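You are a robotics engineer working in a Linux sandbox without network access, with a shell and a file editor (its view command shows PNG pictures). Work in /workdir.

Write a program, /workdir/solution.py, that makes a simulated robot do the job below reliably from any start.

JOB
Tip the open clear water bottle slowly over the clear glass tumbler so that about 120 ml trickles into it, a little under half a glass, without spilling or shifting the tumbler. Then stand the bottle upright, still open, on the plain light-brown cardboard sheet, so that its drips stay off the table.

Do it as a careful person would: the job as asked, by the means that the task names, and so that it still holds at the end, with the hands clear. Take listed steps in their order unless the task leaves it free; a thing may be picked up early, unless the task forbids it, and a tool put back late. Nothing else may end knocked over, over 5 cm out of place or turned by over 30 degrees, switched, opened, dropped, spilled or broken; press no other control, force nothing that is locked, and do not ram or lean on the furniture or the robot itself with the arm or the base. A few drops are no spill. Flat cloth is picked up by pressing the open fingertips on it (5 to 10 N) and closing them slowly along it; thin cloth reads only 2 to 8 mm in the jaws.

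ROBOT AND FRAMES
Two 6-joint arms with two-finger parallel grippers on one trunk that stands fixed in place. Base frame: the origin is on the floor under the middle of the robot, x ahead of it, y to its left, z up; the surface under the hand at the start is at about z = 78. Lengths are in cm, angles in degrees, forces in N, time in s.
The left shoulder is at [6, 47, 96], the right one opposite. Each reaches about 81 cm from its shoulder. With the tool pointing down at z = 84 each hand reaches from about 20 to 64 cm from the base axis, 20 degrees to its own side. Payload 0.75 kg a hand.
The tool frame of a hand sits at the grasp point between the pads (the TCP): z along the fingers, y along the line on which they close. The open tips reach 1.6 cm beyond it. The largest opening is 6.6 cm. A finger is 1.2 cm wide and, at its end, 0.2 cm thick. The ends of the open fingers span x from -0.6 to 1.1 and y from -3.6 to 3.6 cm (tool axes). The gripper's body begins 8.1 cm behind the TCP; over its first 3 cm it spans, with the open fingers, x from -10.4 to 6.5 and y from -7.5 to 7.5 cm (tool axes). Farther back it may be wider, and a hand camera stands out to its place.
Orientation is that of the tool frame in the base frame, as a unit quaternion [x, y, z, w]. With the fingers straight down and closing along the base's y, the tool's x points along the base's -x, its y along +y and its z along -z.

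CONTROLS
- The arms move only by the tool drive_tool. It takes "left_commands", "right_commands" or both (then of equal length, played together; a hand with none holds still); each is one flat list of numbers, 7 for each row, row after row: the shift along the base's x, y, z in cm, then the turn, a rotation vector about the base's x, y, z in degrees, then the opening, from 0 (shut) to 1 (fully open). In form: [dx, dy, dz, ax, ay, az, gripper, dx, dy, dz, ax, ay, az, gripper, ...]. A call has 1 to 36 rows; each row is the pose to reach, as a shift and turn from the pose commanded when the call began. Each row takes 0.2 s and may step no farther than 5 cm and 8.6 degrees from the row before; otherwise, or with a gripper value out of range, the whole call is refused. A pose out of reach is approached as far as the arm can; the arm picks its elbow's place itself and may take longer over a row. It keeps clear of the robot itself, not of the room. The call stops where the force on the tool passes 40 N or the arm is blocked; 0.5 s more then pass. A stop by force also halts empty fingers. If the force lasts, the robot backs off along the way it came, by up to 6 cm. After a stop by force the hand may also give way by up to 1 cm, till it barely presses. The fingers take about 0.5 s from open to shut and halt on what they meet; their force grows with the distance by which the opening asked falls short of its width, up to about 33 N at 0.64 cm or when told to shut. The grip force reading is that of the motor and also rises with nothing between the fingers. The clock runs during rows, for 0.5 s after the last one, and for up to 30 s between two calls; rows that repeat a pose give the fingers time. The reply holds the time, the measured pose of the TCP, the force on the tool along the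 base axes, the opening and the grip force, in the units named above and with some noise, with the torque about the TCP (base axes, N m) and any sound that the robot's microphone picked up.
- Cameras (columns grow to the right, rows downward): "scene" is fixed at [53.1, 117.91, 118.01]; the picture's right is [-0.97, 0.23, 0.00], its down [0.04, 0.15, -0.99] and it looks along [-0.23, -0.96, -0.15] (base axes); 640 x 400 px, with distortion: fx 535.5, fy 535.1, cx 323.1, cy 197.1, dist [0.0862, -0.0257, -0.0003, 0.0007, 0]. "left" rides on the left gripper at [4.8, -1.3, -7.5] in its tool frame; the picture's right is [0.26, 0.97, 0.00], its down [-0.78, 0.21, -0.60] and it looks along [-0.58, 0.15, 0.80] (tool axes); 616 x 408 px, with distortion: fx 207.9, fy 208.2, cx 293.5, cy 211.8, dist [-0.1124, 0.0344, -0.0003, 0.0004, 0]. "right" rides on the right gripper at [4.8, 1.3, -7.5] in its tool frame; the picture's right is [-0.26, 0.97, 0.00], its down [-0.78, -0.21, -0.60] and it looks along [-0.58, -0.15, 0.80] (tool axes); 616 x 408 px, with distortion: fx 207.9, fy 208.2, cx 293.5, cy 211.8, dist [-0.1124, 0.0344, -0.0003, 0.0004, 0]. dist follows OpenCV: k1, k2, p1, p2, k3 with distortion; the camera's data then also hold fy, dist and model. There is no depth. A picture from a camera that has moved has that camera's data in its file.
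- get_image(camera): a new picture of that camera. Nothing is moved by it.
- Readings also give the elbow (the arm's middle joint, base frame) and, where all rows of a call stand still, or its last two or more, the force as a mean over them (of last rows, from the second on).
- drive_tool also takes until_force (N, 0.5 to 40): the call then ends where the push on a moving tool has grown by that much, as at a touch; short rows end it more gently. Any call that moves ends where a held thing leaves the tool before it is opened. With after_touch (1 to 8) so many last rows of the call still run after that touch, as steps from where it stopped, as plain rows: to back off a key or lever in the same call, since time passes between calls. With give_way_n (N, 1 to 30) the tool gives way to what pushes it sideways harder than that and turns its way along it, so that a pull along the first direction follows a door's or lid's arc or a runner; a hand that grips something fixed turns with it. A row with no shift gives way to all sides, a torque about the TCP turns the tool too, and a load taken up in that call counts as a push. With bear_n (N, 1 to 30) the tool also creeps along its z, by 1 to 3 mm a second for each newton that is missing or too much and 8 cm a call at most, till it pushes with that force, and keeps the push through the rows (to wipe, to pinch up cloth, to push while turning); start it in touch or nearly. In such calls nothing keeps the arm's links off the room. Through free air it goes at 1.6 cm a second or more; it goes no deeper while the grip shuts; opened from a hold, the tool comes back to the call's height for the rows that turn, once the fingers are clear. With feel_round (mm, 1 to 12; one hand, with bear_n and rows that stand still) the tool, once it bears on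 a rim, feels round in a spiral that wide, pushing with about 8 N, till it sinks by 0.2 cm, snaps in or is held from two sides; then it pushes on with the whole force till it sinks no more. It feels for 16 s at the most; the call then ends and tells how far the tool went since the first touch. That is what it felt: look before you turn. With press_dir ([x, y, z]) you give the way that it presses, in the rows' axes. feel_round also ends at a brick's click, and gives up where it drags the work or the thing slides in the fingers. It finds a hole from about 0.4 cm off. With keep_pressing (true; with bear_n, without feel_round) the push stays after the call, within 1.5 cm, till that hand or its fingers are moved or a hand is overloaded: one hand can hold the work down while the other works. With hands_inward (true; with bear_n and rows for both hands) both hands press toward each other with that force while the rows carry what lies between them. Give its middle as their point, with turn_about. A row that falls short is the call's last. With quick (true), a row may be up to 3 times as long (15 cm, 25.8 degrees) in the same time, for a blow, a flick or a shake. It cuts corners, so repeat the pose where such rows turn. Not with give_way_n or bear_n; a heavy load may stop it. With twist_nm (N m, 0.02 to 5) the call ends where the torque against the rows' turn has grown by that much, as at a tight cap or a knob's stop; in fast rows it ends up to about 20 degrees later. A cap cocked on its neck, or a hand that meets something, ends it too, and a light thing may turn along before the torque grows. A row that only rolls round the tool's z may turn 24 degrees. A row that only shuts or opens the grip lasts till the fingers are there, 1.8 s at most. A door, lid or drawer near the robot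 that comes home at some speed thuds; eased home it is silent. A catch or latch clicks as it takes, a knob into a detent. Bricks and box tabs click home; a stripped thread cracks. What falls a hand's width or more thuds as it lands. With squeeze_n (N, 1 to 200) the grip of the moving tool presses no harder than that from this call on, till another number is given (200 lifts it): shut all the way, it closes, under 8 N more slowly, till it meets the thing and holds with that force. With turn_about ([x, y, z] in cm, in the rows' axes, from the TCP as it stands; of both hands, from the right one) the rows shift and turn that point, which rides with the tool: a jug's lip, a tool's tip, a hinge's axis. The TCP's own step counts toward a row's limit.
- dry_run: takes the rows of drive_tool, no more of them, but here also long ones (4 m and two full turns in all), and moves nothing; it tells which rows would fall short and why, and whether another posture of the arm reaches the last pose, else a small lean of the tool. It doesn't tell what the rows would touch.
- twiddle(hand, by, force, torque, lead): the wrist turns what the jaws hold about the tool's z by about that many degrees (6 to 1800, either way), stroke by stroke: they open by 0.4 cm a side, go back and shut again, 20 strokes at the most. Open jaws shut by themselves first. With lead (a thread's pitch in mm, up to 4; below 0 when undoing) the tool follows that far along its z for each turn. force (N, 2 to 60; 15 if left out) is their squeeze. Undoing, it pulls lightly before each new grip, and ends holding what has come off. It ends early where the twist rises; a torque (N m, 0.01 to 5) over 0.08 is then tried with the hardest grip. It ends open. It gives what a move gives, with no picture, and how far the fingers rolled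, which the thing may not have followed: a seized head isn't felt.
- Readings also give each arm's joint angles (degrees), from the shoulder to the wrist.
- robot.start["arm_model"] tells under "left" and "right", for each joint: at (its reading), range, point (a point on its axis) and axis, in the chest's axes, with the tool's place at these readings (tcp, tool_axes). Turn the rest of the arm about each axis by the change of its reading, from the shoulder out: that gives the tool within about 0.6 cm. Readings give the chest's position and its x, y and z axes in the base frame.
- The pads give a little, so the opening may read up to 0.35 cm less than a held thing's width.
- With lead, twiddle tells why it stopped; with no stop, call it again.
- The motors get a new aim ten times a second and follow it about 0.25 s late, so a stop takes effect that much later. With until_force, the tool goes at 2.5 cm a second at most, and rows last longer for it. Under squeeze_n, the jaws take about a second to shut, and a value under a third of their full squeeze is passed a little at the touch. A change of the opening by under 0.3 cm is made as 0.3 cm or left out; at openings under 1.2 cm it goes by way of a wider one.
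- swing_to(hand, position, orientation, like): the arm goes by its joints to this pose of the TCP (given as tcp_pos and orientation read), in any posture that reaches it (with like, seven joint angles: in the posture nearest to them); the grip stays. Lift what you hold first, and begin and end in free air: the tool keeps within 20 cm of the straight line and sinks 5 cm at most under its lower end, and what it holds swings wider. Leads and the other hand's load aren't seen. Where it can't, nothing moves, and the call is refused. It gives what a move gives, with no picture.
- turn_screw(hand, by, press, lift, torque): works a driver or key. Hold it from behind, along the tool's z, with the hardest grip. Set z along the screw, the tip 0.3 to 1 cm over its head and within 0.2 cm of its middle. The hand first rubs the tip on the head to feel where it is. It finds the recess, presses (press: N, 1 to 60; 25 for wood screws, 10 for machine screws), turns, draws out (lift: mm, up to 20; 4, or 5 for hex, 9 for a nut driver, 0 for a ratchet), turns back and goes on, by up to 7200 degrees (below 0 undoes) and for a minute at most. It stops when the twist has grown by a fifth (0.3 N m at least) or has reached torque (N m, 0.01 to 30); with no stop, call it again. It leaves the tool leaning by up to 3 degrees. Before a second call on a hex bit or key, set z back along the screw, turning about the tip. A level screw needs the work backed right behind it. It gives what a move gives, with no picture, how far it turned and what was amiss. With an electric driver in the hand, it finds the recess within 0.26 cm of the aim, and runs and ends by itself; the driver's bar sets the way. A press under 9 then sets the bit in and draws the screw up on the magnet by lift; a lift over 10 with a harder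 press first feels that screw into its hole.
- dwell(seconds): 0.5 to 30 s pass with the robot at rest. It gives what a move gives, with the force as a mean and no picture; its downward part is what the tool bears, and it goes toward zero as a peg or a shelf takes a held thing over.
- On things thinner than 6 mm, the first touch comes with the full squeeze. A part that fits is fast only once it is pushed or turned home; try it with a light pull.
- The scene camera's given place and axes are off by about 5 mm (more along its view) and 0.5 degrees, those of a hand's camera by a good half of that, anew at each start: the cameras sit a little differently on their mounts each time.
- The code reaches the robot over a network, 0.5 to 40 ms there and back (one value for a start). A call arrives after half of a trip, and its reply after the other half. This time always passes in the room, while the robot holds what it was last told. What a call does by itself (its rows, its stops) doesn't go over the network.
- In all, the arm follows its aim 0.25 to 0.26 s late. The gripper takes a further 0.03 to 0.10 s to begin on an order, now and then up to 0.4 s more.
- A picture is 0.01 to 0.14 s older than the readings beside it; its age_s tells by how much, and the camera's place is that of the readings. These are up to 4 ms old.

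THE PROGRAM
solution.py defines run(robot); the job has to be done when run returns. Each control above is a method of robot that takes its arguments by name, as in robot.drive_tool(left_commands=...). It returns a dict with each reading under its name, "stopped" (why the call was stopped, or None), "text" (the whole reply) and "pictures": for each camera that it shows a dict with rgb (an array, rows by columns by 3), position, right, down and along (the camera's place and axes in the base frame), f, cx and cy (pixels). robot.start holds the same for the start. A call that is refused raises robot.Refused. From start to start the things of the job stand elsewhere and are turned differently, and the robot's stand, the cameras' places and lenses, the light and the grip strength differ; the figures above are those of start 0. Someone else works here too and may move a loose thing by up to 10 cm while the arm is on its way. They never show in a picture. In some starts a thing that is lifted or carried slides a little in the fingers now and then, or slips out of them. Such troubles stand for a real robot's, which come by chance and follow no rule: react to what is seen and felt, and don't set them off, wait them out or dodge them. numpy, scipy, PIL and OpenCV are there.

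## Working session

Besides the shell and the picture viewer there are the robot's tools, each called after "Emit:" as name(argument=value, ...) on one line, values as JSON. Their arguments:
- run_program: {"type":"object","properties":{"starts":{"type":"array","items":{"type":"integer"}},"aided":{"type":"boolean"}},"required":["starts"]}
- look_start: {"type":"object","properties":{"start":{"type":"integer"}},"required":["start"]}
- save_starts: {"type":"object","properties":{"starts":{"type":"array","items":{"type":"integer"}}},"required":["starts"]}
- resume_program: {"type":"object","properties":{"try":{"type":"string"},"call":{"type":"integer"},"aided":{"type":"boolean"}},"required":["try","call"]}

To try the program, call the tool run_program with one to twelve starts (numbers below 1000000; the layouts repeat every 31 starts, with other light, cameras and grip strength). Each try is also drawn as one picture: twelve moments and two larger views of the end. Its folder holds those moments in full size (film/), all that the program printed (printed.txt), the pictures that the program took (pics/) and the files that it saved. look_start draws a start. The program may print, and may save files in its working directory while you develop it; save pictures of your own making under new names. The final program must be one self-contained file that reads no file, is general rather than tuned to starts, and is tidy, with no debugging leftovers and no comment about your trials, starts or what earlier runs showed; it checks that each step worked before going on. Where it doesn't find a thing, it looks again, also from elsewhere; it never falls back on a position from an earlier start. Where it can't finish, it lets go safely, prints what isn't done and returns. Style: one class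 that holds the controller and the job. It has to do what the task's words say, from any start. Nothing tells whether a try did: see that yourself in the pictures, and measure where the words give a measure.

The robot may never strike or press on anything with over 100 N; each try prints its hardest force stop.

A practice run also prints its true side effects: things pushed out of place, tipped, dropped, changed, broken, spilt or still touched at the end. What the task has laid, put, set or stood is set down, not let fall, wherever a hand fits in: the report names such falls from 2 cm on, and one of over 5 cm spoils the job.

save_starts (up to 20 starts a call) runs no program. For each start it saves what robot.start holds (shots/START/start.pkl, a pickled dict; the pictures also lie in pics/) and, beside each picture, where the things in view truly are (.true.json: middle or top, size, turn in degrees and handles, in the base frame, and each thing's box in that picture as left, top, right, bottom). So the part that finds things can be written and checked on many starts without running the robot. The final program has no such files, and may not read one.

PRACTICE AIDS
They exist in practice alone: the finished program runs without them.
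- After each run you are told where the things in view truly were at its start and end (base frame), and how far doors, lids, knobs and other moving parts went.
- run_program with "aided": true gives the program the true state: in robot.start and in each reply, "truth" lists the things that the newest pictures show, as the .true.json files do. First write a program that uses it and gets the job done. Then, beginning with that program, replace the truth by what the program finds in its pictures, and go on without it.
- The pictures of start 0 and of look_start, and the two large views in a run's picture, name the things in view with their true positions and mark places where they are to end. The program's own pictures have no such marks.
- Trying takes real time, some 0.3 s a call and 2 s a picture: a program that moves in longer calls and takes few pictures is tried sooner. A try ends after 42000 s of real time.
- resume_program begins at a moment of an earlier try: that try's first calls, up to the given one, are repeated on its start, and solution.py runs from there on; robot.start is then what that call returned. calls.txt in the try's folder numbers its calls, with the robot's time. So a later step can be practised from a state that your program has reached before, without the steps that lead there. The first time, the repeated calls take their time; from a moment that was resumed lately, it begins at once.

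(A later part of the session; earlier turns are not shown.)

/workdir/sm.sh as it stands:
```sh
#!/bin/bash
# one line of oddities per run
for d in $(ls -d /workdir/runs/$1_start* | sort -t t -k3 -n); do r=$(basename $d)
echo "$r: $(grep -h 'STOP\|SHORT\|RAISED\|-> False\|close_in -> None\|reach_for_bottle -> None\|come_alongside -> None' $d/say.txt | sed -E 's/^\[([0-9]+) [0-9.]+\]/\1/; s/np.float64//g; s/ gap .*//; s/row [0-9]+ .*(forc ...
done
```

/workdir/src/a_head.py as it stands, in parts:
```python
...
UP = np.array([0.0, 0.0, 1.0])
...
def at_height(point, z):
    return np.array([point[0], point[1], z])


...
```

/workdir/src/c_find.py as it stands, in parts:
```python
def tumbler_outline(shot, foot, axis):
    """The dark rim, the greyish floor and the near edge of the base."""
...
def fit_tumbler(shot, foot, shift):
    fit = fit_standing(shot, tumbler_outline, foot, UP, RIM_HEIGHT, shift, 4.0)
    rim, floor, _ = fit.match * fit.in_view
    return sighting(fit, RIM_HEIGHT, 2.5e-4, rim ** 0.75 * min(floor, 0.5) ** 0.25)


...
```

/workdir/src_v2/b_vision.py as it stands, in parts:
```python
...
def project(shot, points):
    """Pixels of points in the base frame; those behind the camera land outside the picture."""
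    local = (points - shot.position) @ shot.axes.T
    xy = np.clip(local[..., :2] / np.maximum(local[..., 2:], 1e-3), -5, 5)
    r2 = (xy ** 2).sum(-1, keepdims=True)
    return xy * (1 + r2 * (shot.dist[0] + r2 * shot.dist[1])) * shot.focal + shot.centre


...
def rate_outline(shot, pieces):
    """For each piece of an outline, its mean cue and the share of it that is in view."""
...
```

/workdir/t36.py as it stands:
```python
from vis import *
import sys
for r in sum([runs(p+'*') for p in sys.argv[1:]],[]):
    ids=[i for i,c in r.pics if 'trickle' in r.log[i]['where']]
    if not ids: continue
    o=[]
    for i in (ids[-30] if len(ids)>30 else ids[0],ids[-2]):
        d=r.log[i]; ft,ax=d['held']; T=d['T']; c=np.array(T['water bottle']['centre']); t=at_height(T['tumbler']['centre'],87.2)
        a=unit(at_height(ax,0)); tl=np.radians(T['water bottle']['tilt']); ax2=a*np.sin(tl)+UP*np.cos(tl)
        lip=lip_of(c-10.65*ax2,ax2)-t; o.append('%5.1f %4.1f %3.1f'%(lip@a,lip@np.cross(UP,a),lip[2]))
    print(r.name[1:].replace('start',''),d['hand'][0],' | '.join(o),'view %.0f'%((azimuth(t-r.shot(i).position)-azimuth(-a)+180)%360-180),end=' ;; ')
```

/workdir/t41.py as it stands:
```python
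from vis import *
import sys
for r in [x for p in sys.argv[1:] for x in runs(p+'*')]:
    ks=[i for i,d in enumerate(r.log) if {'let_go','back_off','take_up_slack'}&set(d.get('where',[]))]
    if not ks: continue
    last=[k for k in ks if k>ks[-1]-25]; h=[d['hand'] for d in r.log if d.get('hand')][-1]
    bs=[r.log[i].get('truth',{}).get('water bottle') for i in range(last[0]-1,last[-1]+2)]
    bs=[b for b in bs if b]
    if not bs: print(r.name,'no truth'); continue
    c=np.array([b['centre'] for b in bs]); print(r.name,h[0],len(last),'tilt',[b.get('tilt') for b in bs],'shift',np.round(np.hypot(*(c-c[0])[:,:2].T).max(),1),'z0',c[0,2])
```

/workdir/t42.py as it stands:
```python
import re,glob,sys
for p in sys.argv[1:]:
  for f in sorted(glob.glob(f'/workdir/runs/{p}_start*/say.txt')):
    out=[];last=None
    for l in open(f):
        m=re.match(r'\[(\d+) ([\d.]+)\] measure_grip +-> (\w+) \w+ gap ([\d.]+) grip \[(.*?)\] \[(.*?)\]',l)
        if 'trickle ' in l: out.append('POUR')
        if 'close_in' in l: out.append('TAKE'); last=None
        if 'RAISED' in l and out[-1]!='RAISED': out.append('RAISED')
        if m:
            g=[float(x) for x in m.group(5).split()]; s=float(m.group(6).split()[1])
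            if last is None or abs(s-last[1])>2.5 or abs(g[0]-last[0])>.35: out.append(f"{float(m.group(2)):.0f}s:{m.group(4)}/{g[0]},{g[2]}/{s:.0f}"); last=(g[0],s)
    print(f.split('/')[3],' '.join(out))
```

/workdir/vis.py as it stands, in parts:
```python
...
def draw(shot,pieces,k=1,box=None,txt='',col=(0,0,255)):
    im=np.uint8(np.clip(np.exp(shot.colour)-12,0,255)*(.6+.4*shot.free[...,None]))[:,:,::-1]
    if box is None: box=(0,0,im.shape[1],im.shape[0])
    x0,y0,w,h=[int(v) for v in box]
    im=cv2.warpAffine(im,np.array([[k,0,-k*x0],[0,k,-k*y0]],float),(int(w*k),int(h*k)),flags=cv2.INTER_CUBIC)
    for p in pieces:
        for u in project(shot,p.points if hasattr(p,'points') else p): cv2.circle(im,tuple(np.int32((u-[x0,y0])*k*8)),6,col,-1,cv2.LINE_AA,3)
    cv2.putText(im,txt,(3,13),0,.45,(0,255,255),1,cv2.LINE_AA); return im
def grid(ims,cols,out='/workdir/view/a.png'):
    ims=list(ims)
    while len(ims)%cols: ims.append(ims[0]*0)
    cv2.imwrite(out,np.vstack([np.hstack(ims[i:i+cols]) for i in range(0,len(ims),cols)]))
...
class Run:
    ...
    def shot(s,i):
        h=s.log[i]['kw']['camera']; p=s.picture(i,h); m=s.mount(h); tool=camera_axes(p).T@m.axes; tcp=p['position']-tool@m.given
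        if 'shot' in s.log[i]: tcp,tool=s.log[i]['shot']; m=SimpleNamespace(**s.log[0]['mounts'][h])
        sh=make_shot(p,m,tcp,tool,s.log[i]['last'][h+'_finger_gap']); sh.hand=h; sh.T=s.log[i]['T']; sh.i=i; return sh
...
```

Emit:
run_program(starts=[11,26,27,28,29,30,35,55,56,50,33,47], aided=true)

```text
start 11: the program ran to its end; ended at 249 s after 319 calls; force stops 0; side effects: none; picture: runs/024_start11/film.png
truly, at the start (base frame, cm): water bottle middle [25.2, 4.7, 88.6], turned 20.0 degrees; tumbler middle [25.8, 19.9, 82.6], turned -82.0 degrees; packing board middle [30.9, -15.7, 78.1], turned -98.0 degrees; kitchen scale tare button middle [49.4, -27.5, 79.9], slid to -0.0 (shut 0.0, open 0.2); poetry book cover middle [58.0, 36.6, 81.1], turned to -0.0 degrees (shut 0.0, open 180.0); lid middle [58.0, 0.0, 78.6], turned -90.0 degrees; book middle [58.0, 36.2, 79.5], turned -90.0 degrees
truly, at the end (base frame, cm): water bottle middle [30.5, -12.6, 88.9], turned 8.0 degrees; tumbler middle [25.8, 19.9, 82.6], turned -82.0 degrees; packing board middle [30.9, -15.7, 78.1], turned -98.0 degrees; kitchen scale tare button middle [49.4, -27.5, 79.9], slid to -0.0 (shut 0.0, open 0.2); kitchen scale middle [58.0, -22.0, 78.9], turned -90.0 degrees; index card middle [50.5, -40.0, 78.0], turned -85.0 degrees
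truly, parts that move: kitchen scale tare button slides from 0 (shut) to 2 (open) mm: -0 at the start, -0 to -0 on the way, -0 at the end; poetry book cover turns from 0 (shut) to 180 (open) degrees: -0 at the start, -0 to -0 on the way, -0 at the end; spray bottle trigger turns from 0 (shut) to 20 (open) degrees: -0 at the start, -0 to -0 on the way, -0 at the end; middle table drawer slides from 0 (shut) to 330 (open) mm: 0 at the start, 0 to 0 on the way, 0 at the end
trickle False 28 ml; trickle True 116 ml; Poured about 116 ml; the bottle stands on the sheet.
right t 249.2 calls 320 stops 0

start 26: the program ran to its end; ended at 194 s after 265 calls; force stops 0; side effects: none; picture: runs/024_start26/film.png
truly, at the start (base frame, cm): water bottle middle [34.9, 10.3, 88.6], turned 61.0 degrees; tumbler middle [41.1, 25.7, 82.6], turned 75.0 degrees; packing board middle [42.5, -22.2, 78.1], turned -81.0 degrees; kitchen scale tare button middle [59.4, -22.5, 79.9], slid to -0.0 (shut 0.0, open 0.2)
truly, at the end (base frame, cm): water bottle middle [41.4, -16.9, 88.9], turned -3.0 degrees; tumbler middle [41.1, 25.7, 82.6], turned 75.0 degrees; packing board middle [42.5, -22.2, 78.1], turned -81.0 degrees; kitchen scale tare button middle [59.4, -22.5, 79.9], slid to -0.0 (shut 0.0, open 0.2)
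truly, parts that move: kitchen scale tare button slides from 0 (shut) to 2 (open) mm: -0 at the start, -0 to -0 on the way, -0 at the end; middle table drawer slides from 0 (shut) to 330 (open) mm: 0 at the start, 0 to 0 on the way, 0 at the end; poetry book cover turns from 0 (shut) to 180 (open) degrees: -0 at the start, -0 to -0 on the way, -0 at the end; left table drawer slides from 0 (shut) to 330 (open) mm: 0 at the start, 0 to 0 on the way, 0 at the end; right table drawer slides from 0 (shut) to 330 (open) mm: 0 at the start, 0 to 0 on the way, 0 at the end
trickle True 118 ml; Poured about 118 ml; the bottle stands on the sheet.
left t 193.6 calls 266 stops 0

start 27: the program ran to its end; ended at 182 s after 244 calls; force stops 0; side effects: none; picture: runs/024_start27/film.png
truly, at the start (base frame, cm): water bottle middle [46.0, -12.1, 88.6], turned -11.0 degrees; tumbler middle [52.7, 5.1, 82.6], turned 73.0 degrees; packing board middle [33.4, -33.0, 78.1], turned -81.0 degrees; kitchen scale tare button middle [54.4, -32.5, 79.9], slid to -0.0 (shut 0.0, open 0.2); kitchen scale middle [63.0, -27.0, 78.9], turned -90.0 degrees; index card middle [55.5, -45.0, 78.0], turned -85.0 degrees; lid middle [63.0, -5.0, 78.6], turned -90.0 degrees
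truly, at the end (base frame, cm): water bottle middle [33.3, -29.9, 88.9], turned -16.0 degrees; tumbler middle [52.7, 5.1, 82.6], turned 73.0 degrees; packing board middle [33.4, -33.0, 78.1], turned -81.0 degrees; kitchen scale tare button middle [54.4, -32.5, 79.9], slid to -0.0 (shut 0.0, open 0.2); index card middle [55.5, -45.0, 78.0], turned -85.0 degrees
truly, parts that move: kitchen scale tare button slides from 0 (shut) to 2 (open) mm: -0 at the start, -0 to -0 on the way, -0 at the end; poetry book cover turns from 0 (shut) to 180 (open) degrees: -0 at the start, -0 to -0 on the way, -0 at the end; middle table drawer slides from 0 (shut) to 330 (open) mm: 0 at the start, 0 to 0 on the way, 0 at the end; spray bottle trigger turns from 0 (shut) to 20 (open) degrees: -0 at the start, -0 to -0 on the way, -0 at the end; desk fan speed dial turns from 0 (shut) to 120 (open) degrees: 0 at the start, 0 to 0 on the way, 0 at the end; desk fan vanes turns from 0 (shut) to 180 (open) degrees: -0 at the start, -0 to -0 on the way, -0 at the end; right table drawer slides from 0 (shut) to 330 (open) mm: 0 at the start, 0 to 0 on the way, 0 at the end; history book cover turns from 0 (shut) to 180 (open) degrees: -0 at the start, -0 to -0 on the way, -0 at the end
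trickle True 122 ml; Poured about 122 ml; the bottle stands on the sheet.
right t 181.6 calls 245 stops 0

start 28: the program ran to its end; ended at 235 s after 291 calls; force stops 0; side effects: none; picture: runs/024_start28/film.png
truly, at the start (base frame, cm): water bottle middle [55.3, -5.6, 88.6], turned -23.0 degrees; tumbler middle [52.2, 6.9, 82.6], turned -76.0 degrees; packing board middle [40.5, -20.0, 78.1], turned 78.0 degrees; kitchen scale middle [63.0, -22.0, 78.9], turned -90.0 degrees
truly, at the end (base frame, cm): water bottle middle [40.1, -19.8, 88.9], turned -48.0 degrees; tumbler middle [52.2, 6.9, 82.6], turned -76.0 degrees; packing board middle [40.5, -20.0, 78.1], turned 78.0 degrees; kitchen scale tare button middle [54.4, -27.5, 79.9], slid to -0.0 (shut 0.0, open 0.2)
truly, parts that move: kitchen scale tare button slides from 0 (shut) to 2 (open) mm: -0 at the start, -0 to -0 on the way, -0 at the end; poetry book cover turns from 0 (shut) to 180 (open) degrees: -0 at the start, -0 to -0 on the way, -0 at the end; spray bottle trigger turns from 0 (shut) to 20 (open) degrees: -0 at the start, -0 to -0 on the way, -0 at the end; middle table drawer slides from 0 (shut) to 330 (open) mm: 0 at the start, 0 to 0 on the way, 0 at the end; ink pad lid turns from 0 (shut) to 180 (open) degrees: 180 at the start, 180 to 180 on the way, 180 at the end; desk fan speed dial turns from 0 (shut) to 120 (open) degrees: 0 at the start, 0 to 0 on the way, 0 at the end; desk fan vanes turns from 0 (shut) to 180 (open) degrees: -0 at the start, -0 to -0 on the way, -0 at the end
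Starting anew: the bottle could not be lifted.
trickle True 120 ml; Poured about 120 ml; the bottle stands on the sheet.
right t 235.1 calls 292 stops 0

start 29: the program ran to its end; ended at 183 s after 264 calls; force stops 0; side effects: none; picture: runs/024_start29/film.png
truly, at the start (base frame, cm): water bottle middle [32.6, 10.5, 88.6], turned -66.0 degrees; tumbler middle [43.1, 24.0, 82.6], turned -114.0 degrees; packing board middle [39.0, -20.1, 78.1], turned 91.0 degrees; kitchen scale tare button middle [54.4, -27.5, 79.9], slid to -0.0 (shut 0.0, open 0.2)
truly, at the end (base frame, cm): water bottle middle [38.9, -17.9, 88.9], turned -99.0 degrees; tumbler middle [43.1, 24.0, 82.6], turned -114.0 degrees; packing board middle [39.0, -20.1, 78.1], turned 91.0 degrees; kitchen scale tare button middle [54.4, -27.5, 79.9], slid to -0.0 (shut 0.0, open 0.2); kitchen scale middle [63.0, -22.0, 78.9], turned -90.0 degrees; lid middle [63.0, 0.0, 78.6], turned -90.0 degrees
truly, parts that move: kitchen scale tare button slides from 0 (shut) to 2 (open) mm: -0 at the start, -0 to -0 on the way, -0 at the end; middle table drawer slides from 0 (shut) to 330 (open) mm: 0 at the start, 0 to 0 on the way, 0 at the end; left table drawer slides from 0 (shut) to 330 (open) mm: 0 at the start, 0 to 0 on the way, 0 at the end; poetry book cover turns from 0 (shut) to 180 (open) degrees: -0 at the start, -0 to -0 on the way, -0 at the end; spray bottle trigger turns from 0 (shut) to 20 (open) degrees: -0 at the start, -0 to -0 on the way, -0 at the end
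trickle True 118 ml; Poured about 118 ml; the bottle stands on the sheet.
left t 182.8 calls 265 stops 0

start 30: the program ran to its end; ended at 201 s after 279 calls; force stops 0; side effects: none; picture: runs/024_start30/film.png
truly, at the start (base frame, cm): water bottle middle [28.7, -2.0, 88.6], turned 4.0 degrees; tumbler middle [46.7, 17.3, 82.6], turned 154.0 degrees; packing board middle [35.3, -28.6, 78.1], turned 96.0 degrees; kitchen scale tare button middle [54.4, -27.5, 79.9], slid to -0.0 (shut 0.0, open 0.2); kitchen scale middle [63.0, -22.0, 78.9], turned -90.0 degrees
truly, at the end (base frame, cm): water bottle middle [34.6, -22.0, 88.9], turned 20.0 degrees; tumbler middle [46.7, 17.3, 82.6], turned 154.0 degrees; packing board middle [35.3, -28.6, 78.1], turned 96.0 degrees; kitchen scale tare button middle [54.4, -27.5, 79.9], slid to -0.0 (shut 0.0, open 0.2)
truly, parts that move: kitchen scale tare button slides from 0 (shut) to 2 (open) mm: -0 at the start, -0 to -0 on the way, -0 at the end; middle table drawer slides from 0 (shut) to 330 (open) mm: 0 at the start, 0 to 0 on the way, 0 at the end; poetry book cover turns from 0 (shut) to 180 (open) degrees: -0 at the start, -0 to -0 on the way, -0 at the end; left table drawer slides from 0 (shut) to 330 (open) mm: 0 at the start, 0 to 0 on the way, 0 at the end; desk fan speed dial turns from 0 (shut) to 120 (open) degrees: 0 at the start, 0 to 0 on the way, 0 at the end
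trickle True 124 ml; Poured about 124 ml; the bottle stands on the sheet.
left t 201.1 calls 280 stops 0

start 35: the program ran to its end; ended at 381 s after 449 calls; force stops 0; side effects: none; picture: runs/024_start35/film.png
truly, at the start (base frame, cm): water bottle middle [31.0, 2.3, 88.6], turned -110.0 degrees; tumbler middle [53.0, 9.1, 82.6], turned -8.0 degrees; packing board middle [34.8, -25.2, 78.1], turned 138.0 degrees
truly, at the end (base frame, cm): water bottle middle [31.6, -22.4, 88.9], turned -85.0 degrees; tumbler middle [53.0, 9.1, 82.6], turned -8.0 degrees; packing board middle [34.8, -25.2, 78.1], turned 138.0 degrees; kitchen scale tare button middle [54.4, -27.5, 79.9], slid to -0.0 (shut 0.0, open 0.2)
truly, parts that move: poetry book cover turns from 0 (shut) to 180 (open) degrees: -0 at the start, -0 to -0 on the way, -0 at the end; middle table drawer slides from 0 (shut) to 330 (open) mm: 0 at the start, 0 to 0 on the way, 0 at the end; left table drawer slides from 0 (shut) to 330 (open) mm: 0 at the start, 0 to 0 on the way, 0 at the end; spray bottle trigger turns from 0 (shut) to 20 (open) degrees: -0 at the start, -0 to -0 on the way, -0 at the end; kitchen scale tare button slides from 0 (shut) to 2 (open) mm: -0 at the start, -0 to -0 on the way, -0 at the end; desk fan speed dial turns from 0 (shut) to 120 (open) degrees: 0 at the start, 0 to 0 on the way, 0 at the end; desk fan vanes turns from 0 (shut) to 180 (open) degrees: -0 at the start, -0 to -0 on the way, -0 at the end
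Starting anew: the bottle has slid in the fingers.
Starting anew: the bottle could not be lifted.
trickle True 126 ml; Poured about 126 ml; the bottle stands on the sheet.
left t 381.2 calls 450 stops 0

start 55: the program ran to its end; ended at 158 s after 217 calls; force stops 0; side effects: none; picture: runs/024_start55/film.png
truly, at the start (base frame, cm): water bottle middle [33.4, 12.6, 88.6], turned 37.0 degrees; tumbler middle [50.1, 9.9, 82.6], turned -29.0 degrees; packing board middle [36.6, -14.2, 78.1], turned -142.0 degrees; kitchen scale tare button middle [54.4, -22.5, 79.9], slid to -0.0 (shut 0.0, open 0.2)
truly, at the end (base frame, cm): water bottle middle [36.6, -14.1, 88.9], turned 36.0 degrees; tumbler middle [50.1, 9.9, 82.6], turned -29.0 degrees; packing board middle [36.6, -14.2, 78.1], turned -142.0 degrees; kitchen scale tare button middle [54.4, -22.5, 79.9], slid to -0.0 (shut 0.0, open 0.2); index card middle [55.5, -35.0, 78.0], turned -85.0 degrees; kitchen scale middle [63.0, -17.0, 78.9], turned -90.0 degrees
truly, parts that move: kitchen scale tare button slides from 0 (shut) to 2 (open) mm: -0 at the start, -0 to -0 on the way, -0 at the end; middle table drawer slides from 0 (shut) to 330 (open) mm: 0 at the start, 0 to 0 on the way, 0 at the end; poetry book cover turns from 0 (shut) to 180 (open) degrees: -0 at the start, -0 to -0 on the way, -0 at the end; left table drawer slides from 0 (shut) to 330 (open) mm: 0 at the start, 0 to 0 on the way, 0 at the end; spray bottle trigger turns from 0 (shut) to 20 (open) degrees: -0 at the start, -0 to -0 on the way, -0 at the end; desk fan speed dial turns from 0 (shut) to 120 (open) degrees: 0 at the start, 0 to 0 on the way, 0 at the end; ink pad lid turns from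 0 (shut) to 180 (open) degrees: 180 at the start, 180 to 180 on the way, 180 at the end; right table drawer slides from 0 (shut) to 330 (open) mm: 0 at the start, 0 to 0 on the way, 0 at the end
trickle True 118 ml; Poured about 118 ml; the bottle stands on the sheet.
right t 158.1 calls 218 stops 0

start 56: the program ran to its end; ended at 178 s after 235 calls; force stops 0; side effects: none; picture: runs/024_start56/film.png
truly, at the start (base frame, cm): water bottle middle [49.1, 0.4, 88.6], turned -50.0 degrees; tumbler middle [27.8, 14.5, 82.6], turned -54.0 degrees; packing board middle [34.0, -11.0, 78.1], turned -92.0 degrees; kitchen scale tare button middle [49.4, -27.5, 79.9], slid to -0.0 (shut 0.0, open 0.2); poetry book cover middle [58.0, 36.6, 81.1], turned to -0.0 degrees (shut 0.0, open 180.0); lid middle [58.0, 0.0, 78.6], turned -90.0 degrees; book middle [58.0, 36.2, 79.5], turned -90.0 degrees; kitchen scale middle [58.0, -22.0, 78.9], turned -90.0 degrees; middle table drawer middle [39.8, -7.5, 65.7], slid to 0.0 (shut 0.0, open 33.0)
truly, at the end (base frame, cm): water bottle middle [33.8, -11.1, 88.9], turned -29.0 degrees; tumbler middle [27.8, 14.5, 82.6], turned -54.0 degrees; packing board middle [34.0, -11.0, 78.1], turned -92.0 degrees; kitchen scale tare button middle [49.4, -27.5, 79.9], slid to -0.0 (shut 0.0, open 0.2); index card middle [50.5, -40.0, 78.0], turned -85.0 degrees
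truly, parts that move: kitchen scale tare button slides from 0 (shut) to 2 (open) mm: -0 at the start, -0 to -0 on the way, -0 at the end; poetry book cover turns from 0 (shut) to 180 (open) degrees: -0 at the start, -0 to -0 on the way, -0 at the end; middle table drawer slides from 0 (shut) to 330 (open) mm: 0 at the start, 0 to 0 on the way, 0 at the end; spray bottle trigger turns from 0 (shut) to 20 (open) degrees: -0 at the start, -0 to -0 on the way, -0 at the end; left table drawer slides from 0 (shut) to 330 (open) mm: 0 at the start, 0 to 0 on the way, 0 at the end; desk fan speed dial turns from 0 (shut) to 120 (open) degrees: 0 at the start, 0 to 0 on the way, 0 at the end; desk fan vanes turns from 0 (shut) to 180 (open) degrees: -0 at the start, -0 to -0 on the way, -0 at the end
trickle True 116 ml; Poured about 116 ml; the bottle stands on the sheet.
left t 178.2 calls 236 stops 0

start 50: the program ran to its end; ended at 187 s after 254 calls; force stops 0; side effects: none; picture: runs/024_start50/film.png
truly, at the start (base frame, cm): water bottle middle [45.2, 7.8, 88.6], turned 146.0 degrees; tumbler middle [37.7, 22.6, 82.6], turned 111.0 degrees; packing board middle [32.4, -10.6, 78.1], turned -166.0 degrees; kitchen scale tare button middle [49.4, -22.5, 79.9], slid to -0.0 (shut 0.0, open 0.2); lid middle [58.0, 5.0, 78.6], turned -90.0 degrees; kitchen scale middle [58.0, -17.0, 78.9], turned -90.0 degrees; middle table drawer middle [39.8, -2.5, 65.7], slid to 0.0 (shut 0.0, open 33.0)
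truly, at the end (base frame, cm): water bottle middle [32.4, -10.9, 88.9], turned 78.0 degrees; tumbler middle [37.7, 22.6, 82.6], turned 111.0 degrees; packing board middle [32.4, -10.6, 78.1], turned -166.0 degrees; kitchen scale tare button middle [49.4, -22.5, 79.9], slid to -0.0 (shut 0.0, open 0.2); index card middle [50.5, -35.0, 78.0], turned -85.0 degrees
truly, parts that move: kitchen scale tare button slides from 0 (shut) to 2 (open) mm: -0 at the start, -0 to -0 on the way, -0 at the end; middle table drawer slides from 0 (shut) to 330 (open) mm: 0 at the start, 0 to 0 on the way, 0 at the end; poetry book cover turns from 0 (shut) to 180 (open) degrees: -0 at the start, -0 to -0 on the way, -0 at the end; spray bottle trigger turns from 0 (shut) to 20 (open) degrees: -0 at the start, -0 to -0 on the way, -0 at the end; desk fan vanes turns from 0 (shut) to 180 (open) degrees: -0 at the start, -0 to -0 on the way, -0 at the end; desk fan speed dial turns from 0 (shut) to 120 (open) degrees: 0 at the start, 0 to 0 on the way, 0 at the end
trickle True 118 ml; Poured about 118 ml; the bottle stands on the sheet.
left t 187.3 calls 255 stops 0

start 33: the program ran to its end; ended at 167 s after 223 calls; force stops 0; side effects: none; picture: runs/024_start33/film.png
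truly, at the start (base frame, cm): water bottle middle [52.8, 8.9, 88.6], turned -109.0 degrees; tumbler middle [41.2, 11.5, 82.6], turned 71.0 degrees; packing board middle [37.1, -28.0, 78.1], turned -130.0 degrees; dust cloth middle [65.7, 62.3, 78.1], its own corners [[50.0, 76.9, 78.1], [50.9, 48.7, 78.3], [79.6, 48.6, 78.1], [78.8, 76.9, 78.1]], 100% lying open
truly, at the end (base frame, cm): water bottle middle [38.3, -25.9, 88.9], turned -122.0 degrees; tumbler middle [41.2, 11.5, 82.6], turned 71.0 degrees; packing board middle [37.1, -28.0, 78.1], turned -130.0 degrees; index card middle [55.5, -40.0, 78.0], turned -85.0 degrees
truly, parts that move: spray bottle trigger turns from 0 (shut) to 20 (open) degrees: -0 at the start, -0 to -0 on the way, -0 at the end; middle table drawer slides from 0 (shut) to 330 (open) mm: 0 at the start, 0 to 0 on the way, 0 at the end; poetry book cover turns from 0 (shut) to 180 (open) degrees: -0 at the start, -0 to -0 on the way, -0 at the end; desk fan speed dial turns from 0 (shut) to 120 (open) degrees: 0 at the start, 0 to 0 on the way, 0 at the end; kitchen scale tare button slides from 0 (shut) to 2 (open) mm: -0 at the start, -0 to -0 on the way, -0 at the end; history book cover turns from 0 (shut) to 180 (open) degrees: -0 at the start, -0 to -0 on the way, -0 at the end; right table drawer slides from 0 (shut) to 330 (open) mm: 0 at the start, 0 to 0 on the way, 0 at the end
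trickle True 120 ml; Poured about 120 ml; the bottle stands on the sheet.
right t 166.6 calls 224 stops 0

start 47: the program ran to its end; ended at 209 s after 290 calls; force stops 0; side effects: none; picture: runs/024_start47/film.png
truly, at the start (base frame, cm): water bottle middle [55.4, 5.7, 88.6], turned 5.0 degrees; tumbler middle [53.8, 17.7, 82.6], turned -78.0 degrees; packing board middle [39.1, -25.3, 78.1], turned 107.0 degrees; kitchen scale tare button middle [54.4, -27.5, 79.9], slid to -0.0 (shut 0.0, open 0.2); kitchen scale middle [63.0, -22.0, 78.9], turned -90.0 degrees; index card middle [55.5, -40.0, 78.0], turned -85.0 degrees
truly, at the end (base frame, cm): water bottle middle [37.8, -21.4, 88.9], turned -61.0 degrees; tumbler middle [53.8, 17.7, 82.6], turned -78.0 degrees; packing board middle [39.1, -25.3, 78.1], turned 107.0 degrees; kitchen scale tare button middle [54.4, -27.5, 79.9], slid to -0.0 (shut 0.0, open 0.2); kitchen scale middle [63.0, -22.0, 78.9], turned -90.0 degrees
truly, parts that move: kitchen scale tare button slides from 0 (shut) to 2 (open) mm: -0 at the start, -0 to -0 on the way, -0 at the end; poetry book cover turns from 0 (shut) to 180 (open) degrees: -0 at the start, -0 to -0 on the way, -0 at the end; middle table drawer slides from 0 (shut) to 330 (open) mm: 0 at the start, 0 to 0 on the way, 0 at the end; spray bottle trigger turns from 0 (shut) to 20 (open) degrees: -0 at the start, -0 to -0 on the way, -0 at the end; desk fan speed dial turns from 0 (shut) to 120 (open) degrees: 0 at the start, 0 to 0 on the way, 0 at the end; desk fan vanes turns from 0 (shut) to 180 (open) degrees: -0 at the start, -0 to -0 on the way, -0 at the end; left table drawer slides from 0 (shut) to 330 (open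) mm: 0 at the start, 0 to 0 on the way, 0 at the end; right table drawer slides from 0 (shut) to 330 (open) mm: 0 at the start, 0 to 0 on the way, 0 at the end
trickle True 118 ml; Poured about 118 ml; the bottle stands on the sheet.
left t 209.2 calls 291 stops 0
```

```bash
cd /workdir; ./sm.sh 024 12; python3 t42.py 024; python3 t41.py 024 | sed -E 's/, / /g'; python3 t36.py 024
```

```text
024_start11: 136 trickle False right;
024_start26: 
024_start27: 4 SHORT left 5.0 rise;8 SHORT left 4.8 rise;
024_start28: 49 lift RAISED Setback the bottle could not be lif;49 take_bottle RAISED Setback the bottle could not;
024_start29: 
024_start30: 
024_start33: 
024_start35: 71 come_alongside RAISED Setback the bottle has sl;71 pour RAISED Setback the bottle has slid in the ;159 lift RAISED Setback the bottle could not be li;159 take_bottle RAISED Setback the bottle could no;
024_start47: 50 glimpse tumbler False left;
024_start50: 43 glimpse tumbler False left;
024_start55: 
024_start56: 
024_start11 TAKE 51s:5.59/-0.0,0.2/-0 POUR 115s:5.55/0.4,0.3/-3 158s:5.59/0.6,0.5/-6 POUR 217s:5.55/1.0,0.6/-8
024_start26 TAKE 32s:5.61/-0.2,0.2/0 POUR
024_start27 TAKE 48s:5.57/-0.0,0.1/-0 52s:5.57/1.8,0.7/-1 POUR
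024_start28 TAKE 41s:5.68/-0.3,0.2/1 45s:5.67/-0.3,0.1/-2 48s:5.62/3.0,0.9/-2 RAISED TAKE 116s:5.62/-0.2,0.1/0 129s:5.5/0.1,-0.2/-3 POUR
024_start29 TAKE 29s:5.6/-0.1,0.2/-0 48s:5.47/0.2,-0.0/-4 POUR 120s:5.41/0.9,-0.2/-6 143s:5.41/1.8,-0.0/-6
024_start30 TAKE 31s:5.74/-0.2,0.4/-0 POUR
024_start33 TAKE 34s:5.64/-0.1,0.2/0 POUR
024_start35 TAKE 32s:5.63/-0.1,0.1/0 36s:5.66/2.2,0.8/-1 40s:5.6/2.8,0.8/-2 45s:5.63/3.5,0.9/-3 RAISED TAKE 154s:5.6/-0.1,0.1/0 159s:5.6/3.4,0.9/-4 RAISED TAKE 216s:5.63/0.1,0.2/0 239s:5.6/0.5,0.3/-6 POUR
024_start47 TAKE 41s:5.67/-0.0,0.2/0 POUR
024_start50 TAKE 32s:5.59/-0.2,0.1/0 36s:5.57/1.3,0.3/-1 POUR 125s:5.4/1.8,-0.1/-4 157s:5.32/2.4,-0.3/-7
024_start55 TAKE 29s:5.53/-0.2,0.5/-0 POUR
024_start56 TAKE 41s:5.53/0.2,0.1/1 46s:5.53/2.4,0.9/0 POUR 126s:5.46/3.0,1.2/-4 147s:5.46/3.5,1.3/-4 151s:5.46/4.2,1.5/-5
024_start11 r 7 tilt [0 0 0 0 0 0 0 0 0] shift 0.3 z0 88.9
024_start26 l 11 tilt [0 0 0 0 0 0 1 1 1 0 0 0 0] shift 1.0 z0 88.9
024_start27 r 7 tilt [0 0 0 0 0 0 0 0 0] shift 0.7 z0 88.9
024_start28 r 8 tilt [0 0 0 0 0 0 0 0 0 0] shift 0.2 z0 88.9
024_start29 l 11 tilt [1 0 0 0 0 0 0 0 0 0 0 0 0] shift 0.3 z0 88.9
024_start30 l 11 tilt [0 0 0 0 0 0 0 0 0 0 0 0 0] shift 0.0 z0 88.9
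024_start33 r 7 tilt [0 0 0 0 0 0 0 0 0] shift 0.4 z0 88.9
024_start35 l 11 tilt [0 0 0 0 0 0 0 0 0 0 0 0 0] shift 0.1 z0 88.9
024_start47 l 11 tilt [1 0 0 0 0 0 0 0 0 0 0 0 0] shift 0.2 z0 88.9
024_start50 l 10 tilt [0 0 0 0 0 0 0 0 0 0 0 0] shift 0.1 z0 88.9
024_start55 r 9 tilt [0 0 0 0 0 0 0 0 0 0 0] shift 0.0 z0 88.9
024_start56 l 11 tilt [0 0 0 0 0 0 0 0 0 0 0 0 0] shift 0.0 z0 88.9
24_11 r  -1.9  1.1 3.9 |  -1.7  1.9 2.1 view -65 ;; 24_26 l  -1.0 -0.7 4.0 |  -0.8 -0.8 2.7 view 20 ;; 24_27 r  -1.0  0.4 3.7 |  -0.8  0.8 2.4 view -8 ;; 24_28 r  -0.7 -0.1 4.0 |  -0.7  0.2 2.5 view -1 ;; 24_29 l  -1.4  0.2 4.2 |  -1.5 -0.2 3.2 view 22 ;; 24_30 l  -1.0  0.0 4.1 |  -1.0 -0.3 2.9 view 19 ;; 24_33 r   0.1 -0.4 4.3 |   0.2 -0.1 2.8 view 7 ;; 24_35 l  -0.8 -0.1 4.1 |  -0.8 -0.5 2.9 view 18 ;; 24_47 l  -0.0 -0.8 5.1 |  -0.0 -1.0 4.2 view 8 ;; 24_50 l  -0.5 -0.3 4.2 |  -0.5 -0.6 3.1 view 33 ;; 24_55 r  -1.4  0.3 3.6 |  -1.3  0.7 2.0 view -1 ;; 24_56 l  -0.2 -0.3 3.9 |  -0.3 -0.5 2.9 view 19 ;; 
```

```bash
cd /workdir && grep -v measure_grip runs/024_start11/say.txt | sed -E 's/ off .*//; s/ gap .*//' | awk '!/tilt [67][0-5]?\.|tilt 6/' | cut -c1-130 | head -90
```

```text
[25 26.6] survey  -> None None b[-0.6   0.29] t[-0.56  0.23] s[-1.25  0.2 ]
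[25 26.6] choose_hand  -> None right
[34 40.9] reach_for_bottle  -> 90.3053794274282 right
[47 49.8] close_in  -> ok right TRUE [25.2, 4.7, 88.6] 0
[48 51.4] set_fingers  -> None right
[56 57.0] lift  -> None right
[56 57.0] take_bottle  -> None right
[58 59.9] glimpse ['tumbler'] -> True right
[66 66.0] carry  -> True right
[70 71.3] come_alongside  -> ok right
[77 79.5] aim  -> True right
[106 90.8]   tilt 76.2 (76) wet 0.001 level 1.20 False vol 0 rate 0.0 lip [ 0.58 -0.42  4.38]
[108 91.6]   tilt 76.6 (76) wet 0.037 level 1.20 False vol 0 rate 0.0 lip [ 0.58 -0.4   4.19]
[110 92.3]   tilt 77.3 (77) wet 0.037 level 1.20 False vol 0 rate 0.0 lip [ 0.55 -0.43  4.  ]
[112 93.1]   tilt 77.3 (77) wet 0.059 level 1.20 False vol 0 rate 0.0 lip [ 0.51 -0.44  3.94]
[114 93.9]   tilt 77.4 (77) wet 0.075 level 1.20 False vol 0 rate 0.0 lip [ 0.5  -0.43  3.92]
[116 94.7]   tilt 78.0 (78) wet 0.128 level 1.20 False vol 0 rate 0.0 lip [ 0.47 -0.54  3.67]
[118 95.5]   tilt 78.2 (78) wet 0.110 level 1.20 False vol 0 rate 0.0 lip [ 0.48 -0.55  3.68]
[120 96.3]   tilt 78.4 (78) wet 0.144 level 1.20 False vol 0 rate 0.0 lip [ 0.46 -0.54  3.63]
[122 97.2]   tilt 79.0 (79) wet 0.120 level 1.20 False vol 0 rate 0.0 lip [ 0.49 -0.56  3.42]
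[124 97.9]   tilt 79.4 (79) wet 0.184 level 1.20 False vol 0 rate 0.0 lip [ 0.46 -0.57  3.36]
[126 98.7]   tilt 79.2 (79) wet 0.185 level 1.20 False vol 0 rate 0.0 lip [ 0.46 -0.59  3.35]
[128 99.5]   tilt 79.8 (79) wet 0.213 level 1.85 True vol 24 rate 5.8 lip [ 0.44 -0.61  3.26]
[130 100.3]   tilt 79.8 (79) wet 0.196 level 1.95 True vol 28 rate 9.7 lip [ 0.45 -0.63  3.19]
[136 106.6] trickle  -> False right
[146 120.0] glimpse ['tumbler'] -> True right
[149 121.4] carry  -> True right
[155 131.8] glimpse ['tumbler'] -> True right
[155 131.8] locate ['tumbler'] -> None right
[155 131.8] come_alongside  -> None right
[156 131.8] glimpse ['tumbler'] -> True right
[158 131.8] carry  -> True right
[164 142.8] glimpse ['tumbler'] -> True right
[164 142.8] locate ['tumbler'] -> None right
[164 142.8] come_alongside  -> None right
[165 142.8] glimpse ['tumbler'] -> True right
[169 145.3] carry  -> True right
[173 149.7] come_alongside  -> ok right
[185 161.4] aim  -> True right
[212 171.8]   tilt 76.7 (76) wet -0.034 level 1.95 False vol 28 rate 0.0 lip [ 0.62 -0.09  4.43]
[214 172.6]   tilt 76.8 (76) wet -0.005 level 1.95 False vol 28 rate 0.0 lip [ 0.67 -0.1   4.44]
[216 173.4]   tilt 77.6 (77) wet -0.004 level 1.95 False vol 28 rate 0.0 lip [ 0.57 -0.1   4.23]
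[218 174.3]   tilt 78.2 (78) wet -0.005 level 1.95 False vol 28 rate 0.0 lip [ 0.55 -0.11  4.19]
[220 175.1]   tilt 78.8 (78) wet -0.005 level 1.95 False vol 28 rate 0.0 lip [ 0.58 -0.18  3.98]
[222 175.9]   tilt 79.4 (79) wet -0.030 level 1.95 False vol 28 rate 0.0 lip [ 0.56 -0.19  3.97]
[224 176.7]   tilt 79.8 (79) wet -0.029 level 1.95 False vol 28 rate 0.0 lip [ 0.54 -0.21  3.93]
[226 177.5]   tilt 80.4 (80) wet -0.024 level 1.95 False vol 28 rate 0.0 lip [ 0.56 -0.25  3.77]
[228 178.3]   tilt 80.9 (80) wet -0.013 level 1.95 False vol 28 rate 0.0 lip [ 0.41 -0.25  3.61]
[230 179.1]   tilt 81.8 (81) wet 0.001 level 1.95 False vol 28 rate 0.0 lip [ 0.4  -0.36  3.32]
[232 179.8]   tilt 82.3 (82) wet 0.003 level 1.95 False vol 28 rate 0.0 lip [ 0.35 -0.39  3.27]
[234 180.6]   tilt 82.7 (82) wet 0.005 level 1.95 False vol 28 rate 0.0 lip [ 0.42 -0.43  3.1 ]
[236 181.4]   tilt 83.2 (83) wet 0.003 level 2.45 True vol 46 rate 4.7 lip [ 0.36 -0.41  3.07]
[238 182.2]   tilt 83.2 (83) wet 0.007 level 2.55 True vol 50 rate 7.8 lip [ 0.35 -0.42  3.06]
[240 183.0]   tilt 83.7 (83) wet 0.006 level 2.80 True vol 60 rate 10.3 lip [ 0.37 -0.48  2.98]
[242 183.8]   tilt 83.8 (83) wet 0.010 level 3.05 True vol 69 rate 11.5 lip [ 0.38 -0.48  2.86]
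[244 184.6]   tilt 83.8 (83) wet 0.016 level 3.20 True vol 75 rate 9.1 lip [ 0.37 -0.5   2.95]
[246 185.4]   tilt 83.8 (83) wet 0.027 level 3.25 True vol 77 rate 8.2 lip [ 0.35 -0.5   2.9 ]
[248 186.2]   tilt 83.8 (83) wet 0.015 level 3.30 True vol 79 rate 5.5 lip [ 0.36 -0.49  2.86]
[250 187.1]   tilt 84.2 (84) wet 0.019 level 3.30 True vol 79 rate 2.7 lip [ 0.24 -0.47  2.95]
[252 187.9]   tilt 84.7 (84) wet 0.017 level 3.60 True vol 90 rate 3.8 lip [ 0.29 -0.52  2.79]
[254 188.7]   tilt 84.7 (84) wet 0.021 level 3.55 True vol 88 rate 4.0 lip [ 0.29 -0.53  2.78]
[256 189.5]   tilt 85.2 (85) wet 0.023 level 4.00 True vol 106 rate 7.4 lip [ 0.34 -0.57  2.58]
[258 190.3]   tilt 85.1 (85) wet 0.031 level 3.95 True vol 104 rate 7.9 lip [ 0.34 -0.59  2.62]
[260 191.1]   tilt 85.1 (85) wet 0.033 level 4.10 True vol 110 rate 6.5 lip [ 0.36 -0.59  2.64]
[262 191.9]   tilt 85.1 (85) wet 0.025 level 3.90 True vol 102 rate 3.7 lip [ 0.36 -0.58  2.61]
[264 192.7]   tilt 85.1 (85) wet 0.026 level 4.40 True vol 122 rate 3.5 lip [ 0.38 -0.58  2.64]
[266 193.7]   tilt 85.4 (85) wet 0.026 level 4.40 True vol 122 rate 5.4 lip [ 0.24 -0.55  2.74]
[270 199.1] trickle  -> True right
[277 207.3] pour  -> None right
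[280 212.7] glimpse ['sheet'] -> True right
[295 222.8] carry  -> True right
[297 224.3] glimpse ['sheet'] -> True right
[297 224.3] locate ['sheet'] -> None right
[308 235.4] set_fingers  -> None right
[314 242.3] back_off  -> None right
[314 242.3] set_down  -> None right
[314 242.3] stand_bottle  -> None right TRUE [30.5, -12.6, 88.9] 0
[316 243.6] glimpse ['bottle'] -> True right
[316 243.6] locate ['bottle'] -> None right
[317 243.6] on_sheet  -> True right
[317 243.6] put_away  -> None right
[319 249.2] withdraw  -> None right
```

```bash
cd /workdir && cat > t44.py <<'EOF'
from vis import *
import sys
r=Run(sys.argv[1]); ims=[]
for i in map(int,sys.argv[2:]):
    i=max(k for k,h in r.pics if k<=i)
    sc=[d['scene'] for d in r.log[:i+2] if 'scene' in d][-1]
    sh=r.shot(i); f=fit_tumbler(sh,at_height(r.log[i]['state'][16:18],78),1.5); o=tumbler_outline(sh,*sc); m=rate_outline(sh,o)[0]; c=project(sh,sc[0]+7*UP)
    print(i,sh.position,'fit',f.foot,f.match,round(f.quality,2))
    ims.append(draw(sh,o[2:],1.8,(c[0]-90,c[1]-90,180,180),f'{i} {m}'))
grid(ims,4)
EOF
python3 t44.py 024_start11 70 130 132 136 153 162 173 266
```

```text
70 [ 6.36 24.56 94.07] fit [25.63 19.51 78.17] [0.37 0.33 0.05] 0.36
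130 [ 6.39 24.69 93.85] fit [26.35 19.67 78.03] [0.24 0.46 0.12] 0.28
132 [ 6.39 24.69 93.85] fit [27.47 19.24 77.81] [0.22 0.47 0.26] 0.27
136 [ 6.39 24.69 93.84] fit [24.8  19.79 79.37] [0.23 0.57 0.1 ] 0.28
152 [ 6.21 24.62 94.53] fit [26.88 19.51 77.92] [0.23 0.59 0.13] 0.28
161 [ 6.34 24.82 94.56] fit [26.8  19.54 77.89] [0.25 0.62 0.17] 0.3
173 [26.84 39.82 94.51] fit [25.85 17.59 77.72] [0.3  0.36 0.72] 0.31
266 [26.67 39.81 94.28] fit [26.05 19.63 78.12] [0.24 0.45 0.25] 0.28
```

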